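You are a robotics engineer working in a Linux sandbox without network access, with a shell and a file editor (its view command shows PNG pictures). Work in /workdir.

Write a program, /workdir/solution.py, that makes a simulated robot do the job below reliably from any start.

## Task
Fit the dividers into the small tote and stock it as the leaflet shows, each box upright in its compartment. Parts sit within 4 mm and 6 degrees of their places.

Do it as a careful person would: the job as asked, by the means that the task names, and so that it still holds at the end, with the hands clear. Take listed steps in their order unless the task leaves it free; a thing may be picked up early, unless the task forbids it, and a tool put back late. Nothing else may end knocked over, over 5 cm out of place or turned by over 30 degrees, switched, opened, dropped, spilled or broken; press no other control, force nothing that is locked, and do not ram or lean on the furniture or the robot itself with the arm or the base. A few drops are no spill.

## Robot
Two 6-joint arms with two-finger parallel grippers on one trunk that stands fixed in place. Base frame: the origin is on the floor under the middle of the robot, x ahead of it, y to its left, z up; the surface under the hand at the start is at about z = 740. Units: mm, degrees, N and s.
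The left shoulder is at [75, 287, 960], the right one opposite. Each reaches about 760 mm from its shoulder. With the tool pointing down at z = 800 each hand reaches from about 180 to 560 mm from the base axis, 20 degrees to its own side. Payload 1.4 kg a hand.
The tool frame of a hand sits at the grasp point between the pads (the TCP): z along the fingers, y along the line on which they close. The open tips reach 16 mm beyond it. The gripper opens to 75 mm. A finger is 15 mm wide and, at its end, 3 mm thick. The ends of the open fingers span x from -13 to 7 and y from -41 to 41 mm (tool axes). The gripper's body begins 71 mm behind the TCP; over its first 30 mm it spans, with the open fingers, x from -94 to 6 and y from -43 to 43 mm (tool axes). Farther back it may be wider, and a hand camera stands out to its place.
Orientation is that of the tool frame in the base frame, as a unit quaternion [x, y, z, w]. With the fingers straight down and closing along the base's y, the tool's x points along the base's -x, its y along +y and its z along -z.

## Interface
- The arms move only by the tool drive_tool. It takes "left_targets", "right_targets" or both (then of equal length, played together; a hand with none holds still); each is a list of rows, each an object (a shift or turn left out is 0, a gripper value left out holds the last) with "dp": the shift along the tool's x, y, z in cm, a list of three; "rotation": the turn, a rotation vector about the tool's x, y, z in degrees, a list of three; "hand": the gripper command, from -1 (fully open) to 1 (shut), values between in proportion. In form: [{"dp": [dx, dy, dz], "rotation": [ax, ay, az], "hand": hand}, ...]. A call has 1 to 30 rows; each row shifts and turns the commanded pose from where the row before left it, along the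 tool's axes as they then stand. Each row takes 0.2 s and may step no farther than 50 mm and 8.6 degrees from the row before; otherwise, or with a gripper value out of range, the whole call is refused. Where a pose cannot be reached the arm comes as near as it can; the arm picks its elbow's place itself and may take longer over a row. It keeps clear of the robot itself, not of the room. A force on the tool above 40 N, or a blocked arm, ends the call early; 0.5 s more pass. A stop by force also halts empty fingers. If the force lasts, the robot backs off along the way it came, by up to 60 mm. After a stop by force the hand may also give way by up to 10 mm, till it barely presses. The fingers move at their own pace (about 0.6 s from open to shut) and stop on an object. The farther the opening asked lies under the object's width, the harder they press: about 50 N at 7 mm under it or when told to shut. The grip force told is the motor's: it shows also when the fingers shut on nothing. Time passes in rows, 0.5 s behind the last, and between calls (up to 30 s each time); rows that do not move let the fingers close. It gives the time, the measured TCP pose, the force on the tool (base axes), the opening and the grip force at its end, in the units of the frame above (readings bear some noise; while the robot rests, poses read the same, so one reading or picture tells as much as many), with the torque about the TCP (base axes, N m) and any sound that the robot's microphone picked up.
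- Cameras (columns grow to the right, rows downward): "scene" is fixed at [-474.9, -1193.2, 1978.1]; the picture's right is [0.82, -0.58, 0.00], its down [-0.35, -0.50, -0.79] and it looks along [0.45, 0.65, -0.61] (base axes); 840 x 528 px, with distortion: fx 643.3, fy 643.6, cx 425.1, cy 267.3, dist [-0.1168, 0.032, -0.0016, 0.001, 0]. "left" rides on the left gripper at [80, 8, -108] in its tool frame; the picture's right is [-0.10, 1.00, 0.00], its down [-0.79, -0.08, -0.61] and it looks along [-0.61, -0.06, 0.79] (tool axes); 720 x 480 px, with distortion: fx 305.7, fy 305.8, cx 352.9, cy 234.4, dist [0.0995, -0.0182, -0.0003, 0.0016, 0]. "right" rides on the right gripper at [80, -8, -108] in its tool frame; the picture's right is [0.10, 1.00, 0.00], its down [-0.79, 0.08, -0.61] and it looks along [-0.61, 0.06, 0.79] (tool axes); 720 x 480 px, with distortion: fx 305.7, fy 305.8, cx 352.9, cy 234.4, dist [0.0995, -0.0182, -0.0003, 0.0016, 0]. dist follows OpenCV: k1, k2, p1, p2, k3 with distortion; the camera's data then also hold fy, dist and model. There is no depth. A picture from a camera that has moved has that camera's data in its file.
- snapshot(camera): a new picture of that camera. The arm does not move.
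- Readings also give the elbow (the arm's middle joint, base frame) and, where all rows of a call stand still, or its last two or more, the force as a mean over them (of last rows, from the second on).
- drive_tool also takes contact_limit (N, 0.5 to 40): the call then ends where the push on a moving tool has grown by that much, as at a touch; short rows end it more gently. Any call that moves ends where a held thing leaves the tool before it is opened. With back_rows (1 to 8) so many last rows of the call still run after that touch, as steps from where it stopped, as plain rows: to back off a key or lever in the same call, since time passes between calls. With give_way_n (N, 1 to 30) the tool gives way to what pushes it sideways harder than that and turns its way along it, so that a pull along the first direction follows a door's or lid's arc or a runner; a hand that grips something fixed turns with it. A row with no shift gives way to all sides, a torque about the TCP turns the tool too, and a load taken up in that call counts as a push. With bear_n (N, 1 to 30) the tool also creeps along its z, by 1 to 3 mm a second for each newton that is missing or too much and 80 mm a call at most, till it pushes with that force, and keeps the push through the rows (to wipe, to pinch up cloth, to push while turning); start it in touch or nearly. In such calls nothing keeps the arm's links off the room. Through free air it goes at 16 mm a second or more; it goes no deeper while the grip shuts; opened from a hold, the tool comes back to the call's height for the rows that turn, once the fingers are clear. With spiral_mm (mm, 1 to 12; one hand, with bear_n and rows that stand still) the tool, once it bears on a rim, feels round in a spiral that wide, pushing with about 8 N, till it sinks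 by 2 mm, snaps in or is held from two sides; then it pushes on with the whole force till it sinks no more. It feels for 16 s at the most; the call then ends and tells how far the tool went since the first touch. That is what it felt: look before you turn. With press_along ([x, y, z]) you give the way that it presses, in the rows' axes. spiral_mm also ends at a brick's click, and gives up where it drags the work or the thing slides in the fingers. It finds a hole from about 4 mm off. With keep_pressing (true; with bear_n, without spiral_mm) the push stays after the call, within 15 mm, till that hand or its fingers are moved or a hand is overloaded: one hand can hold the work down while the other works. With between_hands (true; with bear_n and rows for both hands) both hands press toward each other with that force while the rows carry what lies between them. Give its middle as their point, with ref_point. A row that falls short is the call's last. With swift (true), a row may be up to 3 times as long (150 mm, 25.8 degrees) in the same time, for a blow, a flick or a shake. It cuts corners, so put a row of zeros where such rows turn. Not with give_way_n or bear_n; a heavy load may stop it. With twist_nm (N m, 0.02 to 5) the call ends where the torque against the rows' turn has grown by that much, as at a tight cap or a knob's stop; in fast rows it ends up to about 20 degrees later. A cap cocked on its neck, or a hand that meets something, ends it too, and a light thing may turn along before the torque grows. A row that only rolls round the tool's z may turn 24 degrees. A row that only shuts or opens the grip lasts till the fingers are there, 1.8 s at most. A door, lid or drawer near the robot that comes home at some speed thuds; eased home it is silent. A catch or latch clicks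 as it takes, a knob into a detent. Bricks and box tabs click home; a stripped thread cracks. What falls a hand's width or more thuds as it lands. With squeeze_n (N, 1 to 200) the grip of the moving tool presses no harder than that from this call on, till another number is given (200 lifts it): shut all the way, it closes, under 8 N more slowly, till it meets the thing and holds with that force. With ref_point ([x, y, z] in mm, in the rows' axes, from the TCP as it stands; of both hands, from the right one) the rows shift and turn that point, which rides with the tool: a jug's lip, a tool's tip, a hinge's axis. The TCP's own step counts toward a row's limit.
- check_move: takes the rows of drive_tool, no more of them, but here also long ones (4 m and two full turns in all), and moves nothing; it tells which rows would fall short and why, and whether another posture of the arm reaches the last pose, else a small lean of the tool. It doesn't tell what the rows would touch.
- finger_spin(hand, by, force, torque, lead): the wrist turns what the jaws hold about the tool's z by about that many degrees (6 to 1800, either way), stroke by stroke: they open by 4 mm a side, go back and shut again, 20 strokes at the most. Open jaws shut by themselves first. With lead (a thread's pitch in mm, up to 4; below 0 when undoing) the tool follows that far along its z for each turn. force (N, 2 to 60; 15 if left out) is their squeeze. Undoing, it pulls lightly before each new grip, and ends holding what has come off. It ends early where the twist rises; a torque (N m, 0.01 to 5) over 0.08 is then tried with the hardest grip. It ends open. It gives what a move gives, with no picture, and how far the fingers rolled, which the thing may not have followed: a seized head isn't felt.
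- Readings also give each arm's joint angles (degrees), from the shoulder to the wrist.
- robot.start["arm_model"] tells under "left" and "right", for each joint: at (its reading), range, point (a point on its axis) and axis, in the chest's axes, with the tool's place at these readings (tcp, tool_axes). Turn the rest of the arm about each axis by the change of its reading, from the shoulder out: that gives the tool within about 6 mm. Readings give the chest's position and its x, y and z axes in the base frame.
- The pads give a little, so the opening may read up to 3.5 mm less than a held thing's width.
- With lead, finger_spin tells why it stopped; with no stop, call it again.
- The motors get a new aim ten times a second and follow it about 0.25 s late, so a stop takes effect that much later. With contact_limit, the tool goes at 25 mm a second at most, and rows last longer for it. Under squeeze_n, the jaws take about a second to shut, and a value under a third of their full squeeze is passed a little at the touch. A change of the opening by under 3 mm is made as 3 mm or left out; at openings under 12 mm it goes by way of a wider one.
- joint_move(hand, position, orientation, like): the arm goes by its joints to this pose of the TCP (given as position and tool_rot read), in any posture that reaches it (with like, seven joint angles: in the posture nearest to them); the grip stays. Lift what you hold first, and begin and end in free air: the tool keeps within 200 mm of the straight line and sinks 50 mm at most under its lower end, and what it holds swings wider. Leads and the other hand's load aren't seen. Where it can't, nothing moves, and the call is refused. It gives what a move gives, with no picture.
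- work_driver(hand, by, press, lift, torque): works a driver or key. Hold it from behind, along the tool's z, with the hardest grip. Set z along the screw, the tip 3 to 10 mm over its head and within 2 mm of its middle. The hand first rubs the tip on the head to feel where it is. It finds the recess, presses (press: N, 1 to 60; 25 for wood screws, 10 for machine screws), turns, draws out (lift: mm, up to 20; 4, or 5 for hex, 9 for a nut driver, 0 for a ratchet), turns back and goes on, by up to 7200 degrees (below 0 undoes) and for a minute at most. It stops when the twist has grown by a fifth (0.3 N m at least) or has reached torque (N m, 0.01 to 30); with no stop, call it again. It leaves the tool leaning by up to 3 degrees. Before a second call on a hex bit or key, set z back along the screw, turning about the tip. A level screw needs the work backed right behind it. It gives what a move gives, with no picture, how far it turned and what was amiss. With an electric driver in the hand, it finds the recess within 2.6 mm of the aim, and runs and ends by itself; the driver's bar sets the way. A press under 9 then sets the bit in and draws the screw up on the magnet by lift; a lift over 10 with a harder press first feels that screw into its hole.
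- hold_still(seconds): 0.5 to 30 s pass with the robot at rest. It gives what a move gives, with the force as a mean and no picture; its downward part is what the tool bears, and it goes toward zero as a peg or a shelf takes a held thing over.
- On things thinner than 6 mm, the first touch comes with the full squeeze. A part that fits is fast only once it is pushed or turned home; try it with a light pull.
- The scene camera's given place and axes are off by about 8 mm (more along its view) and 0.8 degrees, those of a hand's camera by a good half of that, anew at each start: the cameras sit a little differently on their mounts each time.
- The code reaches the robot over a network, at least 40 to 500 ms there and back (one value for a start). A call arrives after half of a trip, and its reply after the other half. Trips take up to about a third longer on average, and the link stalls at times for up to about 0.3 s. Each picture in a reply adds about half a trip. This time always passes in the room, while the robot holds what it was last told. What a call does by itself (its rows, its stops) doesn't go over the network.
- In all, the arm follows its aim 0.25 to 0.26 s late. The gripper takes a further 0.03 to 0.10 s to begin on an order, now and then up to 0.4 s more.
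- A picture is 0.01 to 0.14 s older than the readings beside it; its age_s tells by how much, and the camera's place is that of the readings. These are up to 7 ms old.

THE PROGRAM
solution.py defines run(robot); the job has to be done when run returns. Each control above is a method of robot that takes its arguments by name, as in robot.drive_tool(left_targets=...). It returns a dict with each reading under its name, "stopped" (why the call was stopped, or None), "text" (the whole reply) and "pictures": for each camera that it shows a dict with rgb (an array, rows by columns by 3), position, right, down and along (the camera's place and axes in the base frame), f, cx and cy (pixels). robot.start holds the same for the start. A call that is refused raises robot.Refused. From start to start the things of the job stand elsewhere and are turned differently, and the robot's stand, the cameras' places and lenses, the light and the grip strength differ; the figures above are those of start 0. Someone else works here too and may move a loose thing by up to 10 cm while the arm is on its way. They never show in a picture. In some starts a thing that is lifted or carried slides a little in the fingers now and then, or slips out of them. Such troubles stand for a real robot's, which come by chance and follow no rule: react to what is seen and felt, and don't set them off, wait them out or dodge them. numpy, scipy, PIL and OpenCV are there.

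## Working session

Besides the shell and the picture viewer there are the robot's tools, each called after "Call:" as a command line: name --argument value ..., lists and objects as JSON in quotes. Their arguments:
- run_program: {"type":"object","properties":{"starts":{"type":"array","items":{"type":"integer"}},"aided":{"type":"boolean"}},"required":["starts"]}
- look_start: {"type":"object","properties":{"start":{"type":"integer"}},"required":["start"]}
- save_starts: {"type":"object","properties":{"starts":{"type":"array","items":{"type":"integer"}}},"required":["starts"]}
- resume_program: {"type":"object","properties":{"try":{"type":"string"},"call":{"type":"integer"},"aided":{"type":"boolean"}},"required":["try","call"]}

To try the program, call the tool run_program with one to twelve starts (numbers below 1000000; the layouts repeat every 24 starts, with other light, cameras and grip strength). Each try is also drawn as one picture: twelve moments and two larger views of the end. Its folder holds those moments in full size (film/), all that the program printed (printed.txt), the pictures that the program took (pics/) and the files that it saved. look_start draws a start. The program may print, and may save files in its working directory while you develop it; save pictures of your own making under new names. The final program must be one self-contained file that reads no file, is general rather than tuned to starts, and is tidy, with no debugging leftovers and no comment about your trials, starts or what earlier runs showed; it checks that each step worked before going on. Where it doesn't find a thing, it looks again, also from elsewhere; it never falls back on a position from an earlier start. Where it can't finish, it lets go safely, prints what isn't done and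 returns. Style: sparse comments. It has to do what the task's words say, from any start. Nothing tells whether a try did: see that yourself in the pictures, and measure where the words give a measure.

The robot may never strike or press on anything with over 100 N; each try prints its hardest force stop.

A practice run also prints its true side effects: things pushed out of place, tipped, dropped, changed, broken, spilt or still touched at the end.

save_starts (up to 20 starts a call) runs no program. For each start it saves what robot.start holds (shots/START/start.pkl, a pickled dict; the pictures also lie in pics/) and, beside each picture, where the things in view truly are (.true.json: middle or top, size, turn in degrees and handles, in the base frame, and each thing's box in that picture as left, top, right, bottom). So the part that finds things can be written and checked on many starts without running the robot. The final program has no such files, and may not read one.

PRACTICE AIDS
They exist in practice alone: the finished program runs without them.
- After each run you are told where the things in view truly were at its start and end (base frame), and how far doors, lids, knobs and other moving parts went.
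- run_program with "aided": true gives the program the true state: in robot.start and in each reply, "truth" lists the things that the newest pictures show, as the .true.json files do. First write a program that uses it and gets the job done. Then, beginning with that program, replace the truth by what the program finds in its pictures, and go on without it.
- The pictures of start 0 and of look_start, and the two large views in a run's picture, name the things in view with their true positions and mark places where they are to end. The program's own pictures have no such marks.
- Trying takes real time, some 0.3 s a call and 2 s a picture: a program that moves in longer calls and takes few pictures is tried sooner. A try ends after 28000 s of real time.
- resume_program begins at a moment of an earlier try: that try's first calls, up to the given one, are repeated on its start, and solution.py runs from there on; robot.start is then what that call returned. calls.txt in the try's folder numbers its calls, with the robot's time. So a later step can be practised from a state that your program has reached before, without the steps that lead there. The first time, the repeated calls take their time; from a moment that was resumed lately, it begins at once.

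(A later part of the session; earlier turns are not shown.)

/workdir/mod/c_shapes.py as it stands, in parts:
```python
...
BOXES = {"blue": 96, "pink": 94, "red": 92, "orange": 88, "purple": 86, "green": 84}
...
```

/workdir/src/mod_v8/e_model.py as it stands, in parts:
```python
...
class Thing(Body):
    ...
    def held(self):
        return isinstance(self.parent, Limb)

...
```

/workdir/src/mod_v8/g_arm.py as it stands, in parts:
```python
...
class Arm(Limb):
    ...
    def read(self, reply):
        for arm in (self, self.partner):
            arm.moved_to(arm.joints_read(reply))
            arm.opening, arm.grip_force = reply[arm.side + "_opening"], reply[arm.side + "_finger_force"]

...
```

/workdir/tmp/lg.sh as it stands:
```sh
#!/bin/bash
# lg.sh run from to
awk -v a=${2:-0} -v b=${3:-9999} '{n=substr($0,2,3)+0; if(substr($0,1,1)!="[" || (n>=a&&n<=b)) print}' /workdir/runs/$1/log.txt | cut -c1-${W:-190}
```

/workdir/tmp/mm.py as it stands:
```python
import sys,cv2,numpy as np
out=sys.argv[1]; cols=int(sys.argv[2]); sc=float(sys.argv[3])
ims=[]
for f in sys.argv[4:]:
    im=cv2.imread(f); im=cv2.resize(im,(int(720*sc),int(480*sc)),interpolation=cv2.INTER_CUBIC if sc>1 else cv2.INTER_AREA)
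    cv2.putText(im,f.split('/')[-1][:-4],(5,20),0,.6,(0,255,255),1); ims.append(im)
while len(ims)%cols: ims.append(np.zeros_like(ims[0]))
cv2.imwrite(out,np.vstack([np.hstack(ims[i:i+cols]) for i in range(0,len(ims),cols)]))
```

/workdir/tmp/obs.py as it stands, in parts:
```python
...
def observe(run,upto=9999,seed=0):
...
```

View /workdir/tmp/a.png

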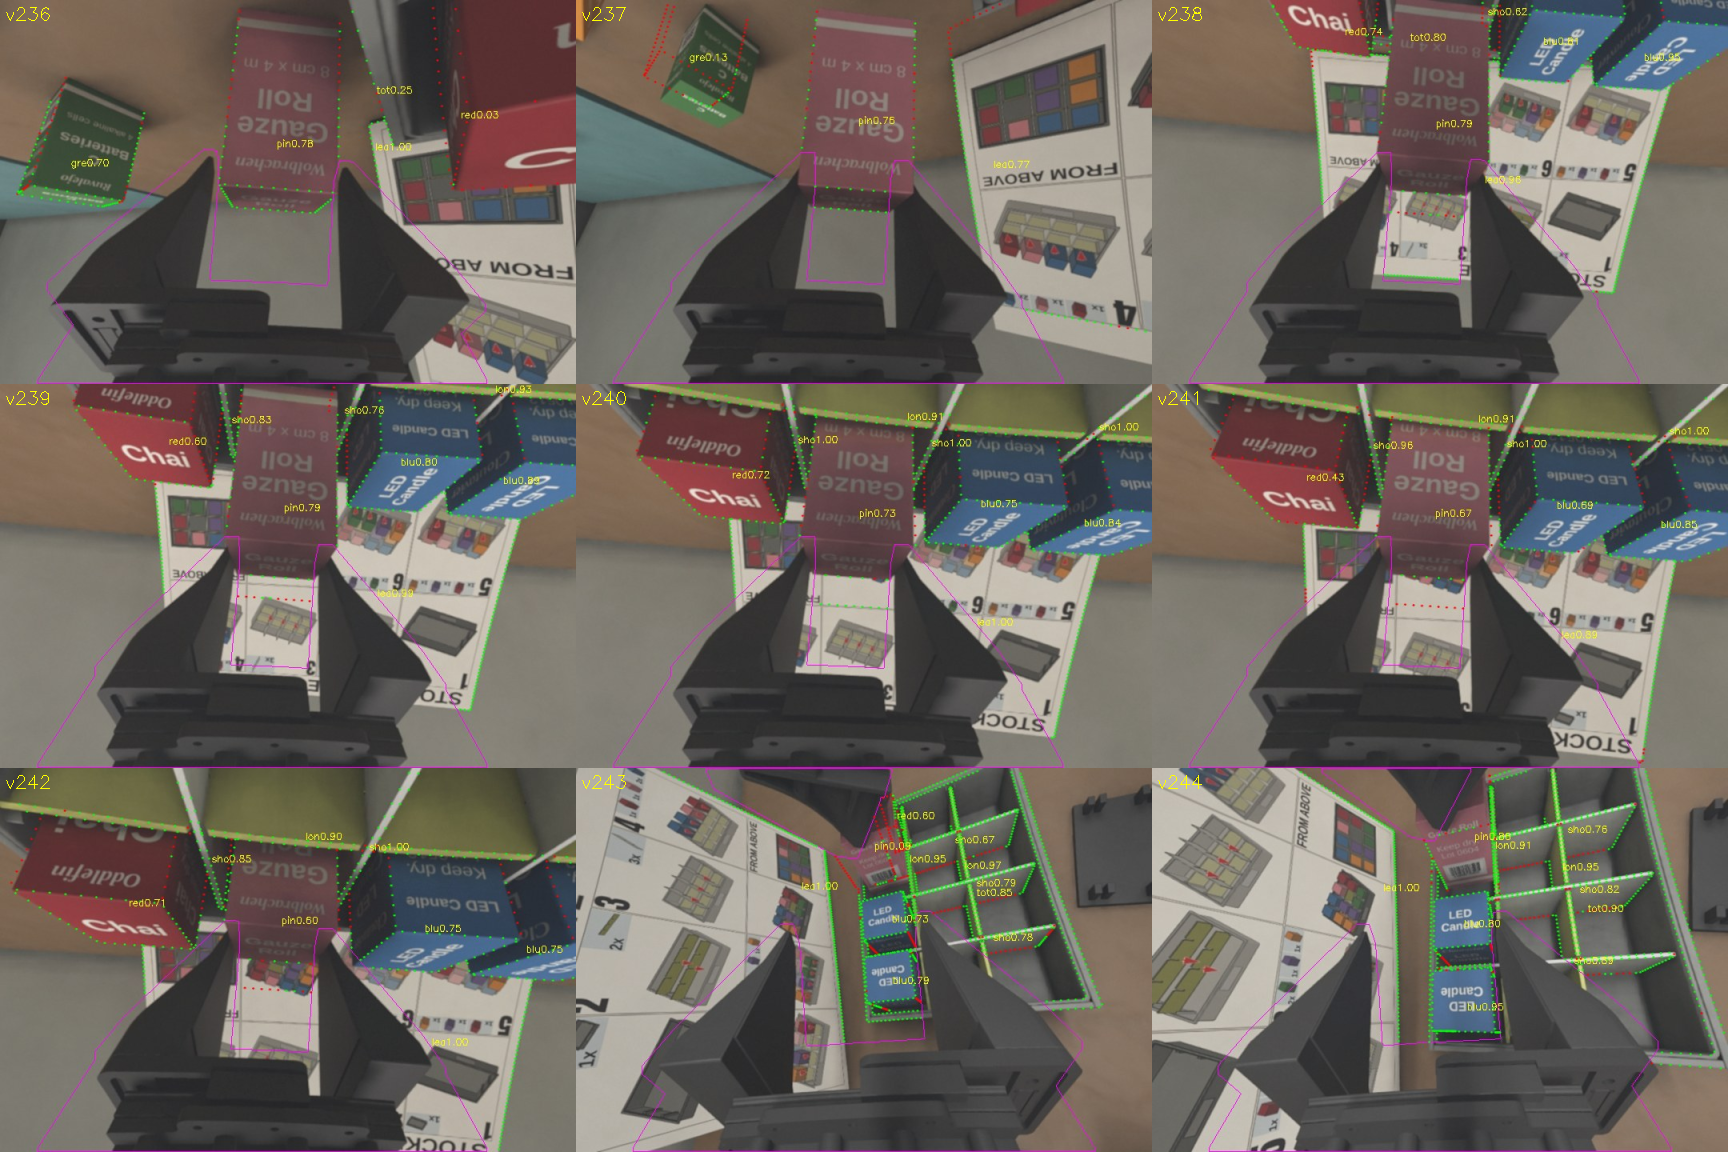

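```bash
cd /workdir; mkdir -p tmp/held; cat > tmp/hd1.py <<'E'
"""dump the state at every picture that shows a held box"""
exec(open('/workdir/tmp/obs.py').read())
for run in sys.argv[1:]:
    for o in observe(run):
        hs=[a.held for a in o.job.arms if a.held and a.held.kind in BOXES]
        if not hs: continue
        w=o.w;v=w.view;w.view=None;rb=o.job.robot
        for a in o.job.arms: a.robot=None
        ig=w.ignorance;w.ignorance=None
        pickle.dump(dict(w=w,arm=o.arm,box=hs[0],pic=o.pic,truth=o.truth,sh=o.sh),open(f'/workdir/tmp/held/{run[-3:].strip("t")}_{o.n:03d}.pkl','wb'))
        w.view=v;w.ignorance=ig
    print(run,flush=True)
E
df -h /workdir | tail -1; du -sh runs tmp; cp -r mod tmp/mod_hd; (MOD=/workdir/tmp/mod_hd python tmp/hd1.py 021_start133 021_start130 021_start137 019_start104 > tmp/o1.txt 2>&1 &); (MOD=/workdir/tmp/mod_hd python tmp/hd1.py 021_start140 019_start115 021_start134 021_start143 > tmp/o2.txt 2>&1 &)
W=170 tmp/lg.sh 021_start133 346 368 | grep -v "False False"; python tmp/mm.py tmp/a.png 3 0.8 runs/021_start133/v{347,348,350,353,360,363}.jpg runs/021_start140/v{233,235,168}.jpg
```

```text
/dev/vda        252G   15G   67G  19% /
14G	runs
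244M	tmp
[346]   see r 0.5 pur*1.00 lea0.90
[346]         review leaflet 0.09 0.07 90 0.9 0.74 [ 5.6 -3.3  0.   0.   0.   7.4] True True
[346] hold 50.6 [  0.37   0.06  37.54   0.03 160.11   0.05] False
[347]   see r 3.4 red0.75 sho0.78 sho1.00 pur*0.96 blu0.93 lon1.00 lon0.71 pin0.91 ora0.95 tot0.83 red0.78 sho0.96 ora0.66 lea0.00 gre0.64 gre0.82
[347]         top green 39 0
[347] hold 50.6 [  0.61  -0.01  37.44   0.03 160.09   0.11] False
[348]   see r 1.3 red0.79 sho0.82 sho0.89 pur*0.94 blu0.62 lon1.00 lon0.85 pin0.93 ora0.92 tot0.84 red0.83 sho1.00 ora0.75 lea1.00 gre0.71 gre0.70
[348]         review leaflet 0.03 0.0 34 1.0 1.0 [-30.2 -19.    0.    0.    0.   -5.6] True True
[348]         top green 39 0
[348] steer 0.64 [-0.17  0.71  2.12 -0.02  0.06 -0.22]
[349]   see r 2.3 red0.80 sho1.00 sho0.95 pur*0.76 blu1.00 lon1.00 ora0.95 tot0.86 red0.75 sho1.00 ora0.75 lea1.00 gre0.70 gre0.73
[349]         top green 39 0
[349] steer 0.62 [ 1.69 -0.2   0.31  0.15  0.11 -0.22]
[350]   see r 2.4 red0.80 sho1.00 sho0.96 pur0.92 pur*0.85 blu0.98 tot0.85 red0.77 sho1.00 ora0.79 gre0.63 gre0.75
[350]         review purple 0.62 0.53 26 0.85 0.64 [ 3.   0.   3.9 -0.  -5.9 -0. ] True True
[350]         top green 39 0
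[350] steer 5.61 [ 1.3  -1.06 -2.09  0.17 -5.62 -0.02]
[351]   see r 2.4 red0.80 sho1.00 sho0.90 pur0.91 pur*0.86 blu0.95 lon0.83 tot0.85 red0.75 sho1.00 ora0.72 gre0.74 gre0.79
[351]         review purple 0.54 0.47 28 0.86 0.69 [-0.1 -0.   1.3  0.  -1.  -0. ] True True
[351]         top green 39 0
[351] steer 2.02 [-1.76  0.69 -2.93 -0.   -1.71 -0.01]
[352]   see r 2.3 red0.75 sho1.00 sho0.96 pur0.79 pur*0.73 blu1.00 tot0.83 red0.78 sho1.00 ora0.73 gre0.70 gre0.71
[352]         top green 39 0
[352] steer 2.58 [-2.96 -0.33 -2.93 -0.15 -0.65  0.04]
[353]   see r 2.3 red0.78 sho1.00 sho0.96 pur0.85 pur*0.77 blu0.95 tot0.84 red0.78 sho1.00 ora0.71 gre0.71 gre0.71
[353]         top green 39 0
[353] steer 2.49 [-2.79 -0.42 -2.8  -0.11 -0.72  0.01]
[353] down [ 2.49 -0.38  6.84  0.1  -0.72  0.01]
[354]   see r 1.7 red0.80 sho1.00 sho0.90 pur0.84 pur1.00 blu0.59 blu0.94 lon0.87 lon0.83 pin0.93 ora0.60 tot0.85 red0.76 sho1.00 ora0.75 gre0.65 gre0.80
[354]         top green 39 0
[354] SET [-4.76 -0.13 -0.39 -0.01 -0.04  0.14]
[355]   see r 1.6 red0.50 sho1.00 sho0.81 pur0.49 pur0.57 blu0.66 blu0.94 lon0.88 lon0.89 ora0.75 sho0.83 ora0.47 gre0.94 gre0.42 tot0.75
[356]   see l 1.3 red0.73 sho0.83 sho0.86 pur0.72 pur0.78 lon0.87 lon0.91 pin0.95 ora0.36 sho0.82 ora0.85 gre0.48 gre0.84 tot0.82
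[356]         top green 39 0
[356] CORRECT purple 8.31 [-4.93 -0.13 -0.42  0.02  0.07  0.15]
[357]   see r 1.8 red0.75 sho1.00 sho0.92 pur0.86 blu0.60 blu0.98 lon0.94 lon0.87 pin0.86 ora0.63 red0.74 sho1.00 ora0.72 gre0.70 gre0.78 pur1.00 tot0.86
[357]         top green 39 0
[358]   see r 2.8 red0.81 sho1.00 sho0.97 pur0.67 blu0.61 blu0.96 lon0.80 ora0.63 red0.76 sho1.00 ora0.78 gre0.66 gre0.66 pur0.73 tot0.83
[358]         top green 39 0
[359]   see r 0.9 red0.82 sho0.97 sho0.98 pur0.80 blu0.61 blu1.00 lon0.83 red0.89 sho1.00 ora0.84 gre0.76 gre0.88 pur0.77 tot0.87
[359]         top green 39 0
[359] steer 0.13 [ 0.14  0.15 -0.33  0.1   0.2  -0.1 ]
[359] grip 50.6
[360]   see r 1.0 red0.82 sho1.00 sho0.95 pur0.97 blu0.93 lon0.77 red0.72 sho0.95 ora0.80 gre0.77 gre0.81 pur*0.92 tot0.87
[360]         top green 39 0
[360] steer 1.85 [-0.22 -0.04 -2.52  0.19 -1.85  0.27]
[361]   see r 1.1 red0.84 sho1.00 sho0.94 pur0.97 blu0.97 red0.73 sho1.00 ora0.80 gre0.75 gre0.79 pur*0.92 tot0.87 lon0.77
[361]         review purple 0.64 0.47 25 0.92 0.82 [ 2.1 -0.   1.5 -0.  -4.2  0. ] True True
[361]         top green 39 0
[361] steer 4.34 [ 0.77  1.18 -2.53 -0.09 -4.34 -0.33]
[362]   see r 2.3 red0.80 sho1.00 sho0.95 pur0.91 blu1.00 red0.72 sho1.00 ora0.70 gre0.73 gre0.71 pur*0.89 tot0.85
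[362]         review purple 0.57 0.47 28 0.89 0.77 [-0.   0.   1.  -0.  -0.9 -0. ] True True
[362]         top green 39 0
[362] steer 2.01 [-1.79  0.6  -2.8   0.11 -1.57  0.15]
[363]   see r 2.4 red0.80 sho1.00 sho0.95 pur0.86 blu0.95 red0.69 sho1.00 ora0.69 gre0.67 gre0.71 pur*0.60 tot0.84
[363]         top green 39 0
[363] steer 2.68 [-3.18  0.12 -3.    0.08 -0.44  0.15]
[363] MISHAP the purple box does not go down to its place
[364]   see r 2.9 red0.14 sho0.11 blu0.20 lon0.10 ora0.36 red0.07 sho0.65 ora0.06 lea0.25 gre0.09 gre0.20 pur*0.92 tot0.16 sho0.15 lon0.00
[364]         review purple 0.54 0.39 48 0.92 0.76 [-0.4  0.  -7.1  0.1  6.4  0. ] True True
[364] hold 50.6 [ -0.49  -0.01  37.52  -0.23 160.24  -0.09] False
[365]   see r 1.4 red0.89 sho1.00 pur0.82 blu0.76 blu0.74 lon0.92 lon0.92 pin0.90 sho1.00 pur*0.96 red0.94 tot0.88 gre0.77 gre0.88
[365]         top green 39 0
[365] hold 50.6 [ -0.52  -0.03  37.61  -0.23 160.38  -0.08] False
[366]   see r 1.1 red0.65 sho1.00 pur0.82 blu0.79 lon0.97 lon0.88 pin0.91 sho0.98 pur*0.98 tot0.88 gre0.83 gre0.84
[366]         top green 39 0
[366] steer 0.44 [ 1.07  0.6   0.64 -0.02  0.06 -0.06]
[367]   see r 1.1 red0.93 sho1.00 pur0.83 blu0.79 lon0.94 lon0.89 pin0.92 sho1.00 pur*1.00 tot0.90 gre0.81 gre0.85
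[367]         top green 39 0
[367] steer 0.29 [ 0.38  0.7  -0.07  0.09 -0.07 -0.03]
[368]   see r 0.8 sho1.00 pur0.78 blu0.78 lon0.92 pin0.95 sho0.94 pur*1.00 tot0.89 gre0.86 gre0.94
[368]         top green 39 0
[368] steer 0.36 [-0.06 -0.53 -0.39 -0.03  0.13 -0.1 ]
[368] down [-0.36 -0.42  3.88  0.05  0.12  0.1 ]
```

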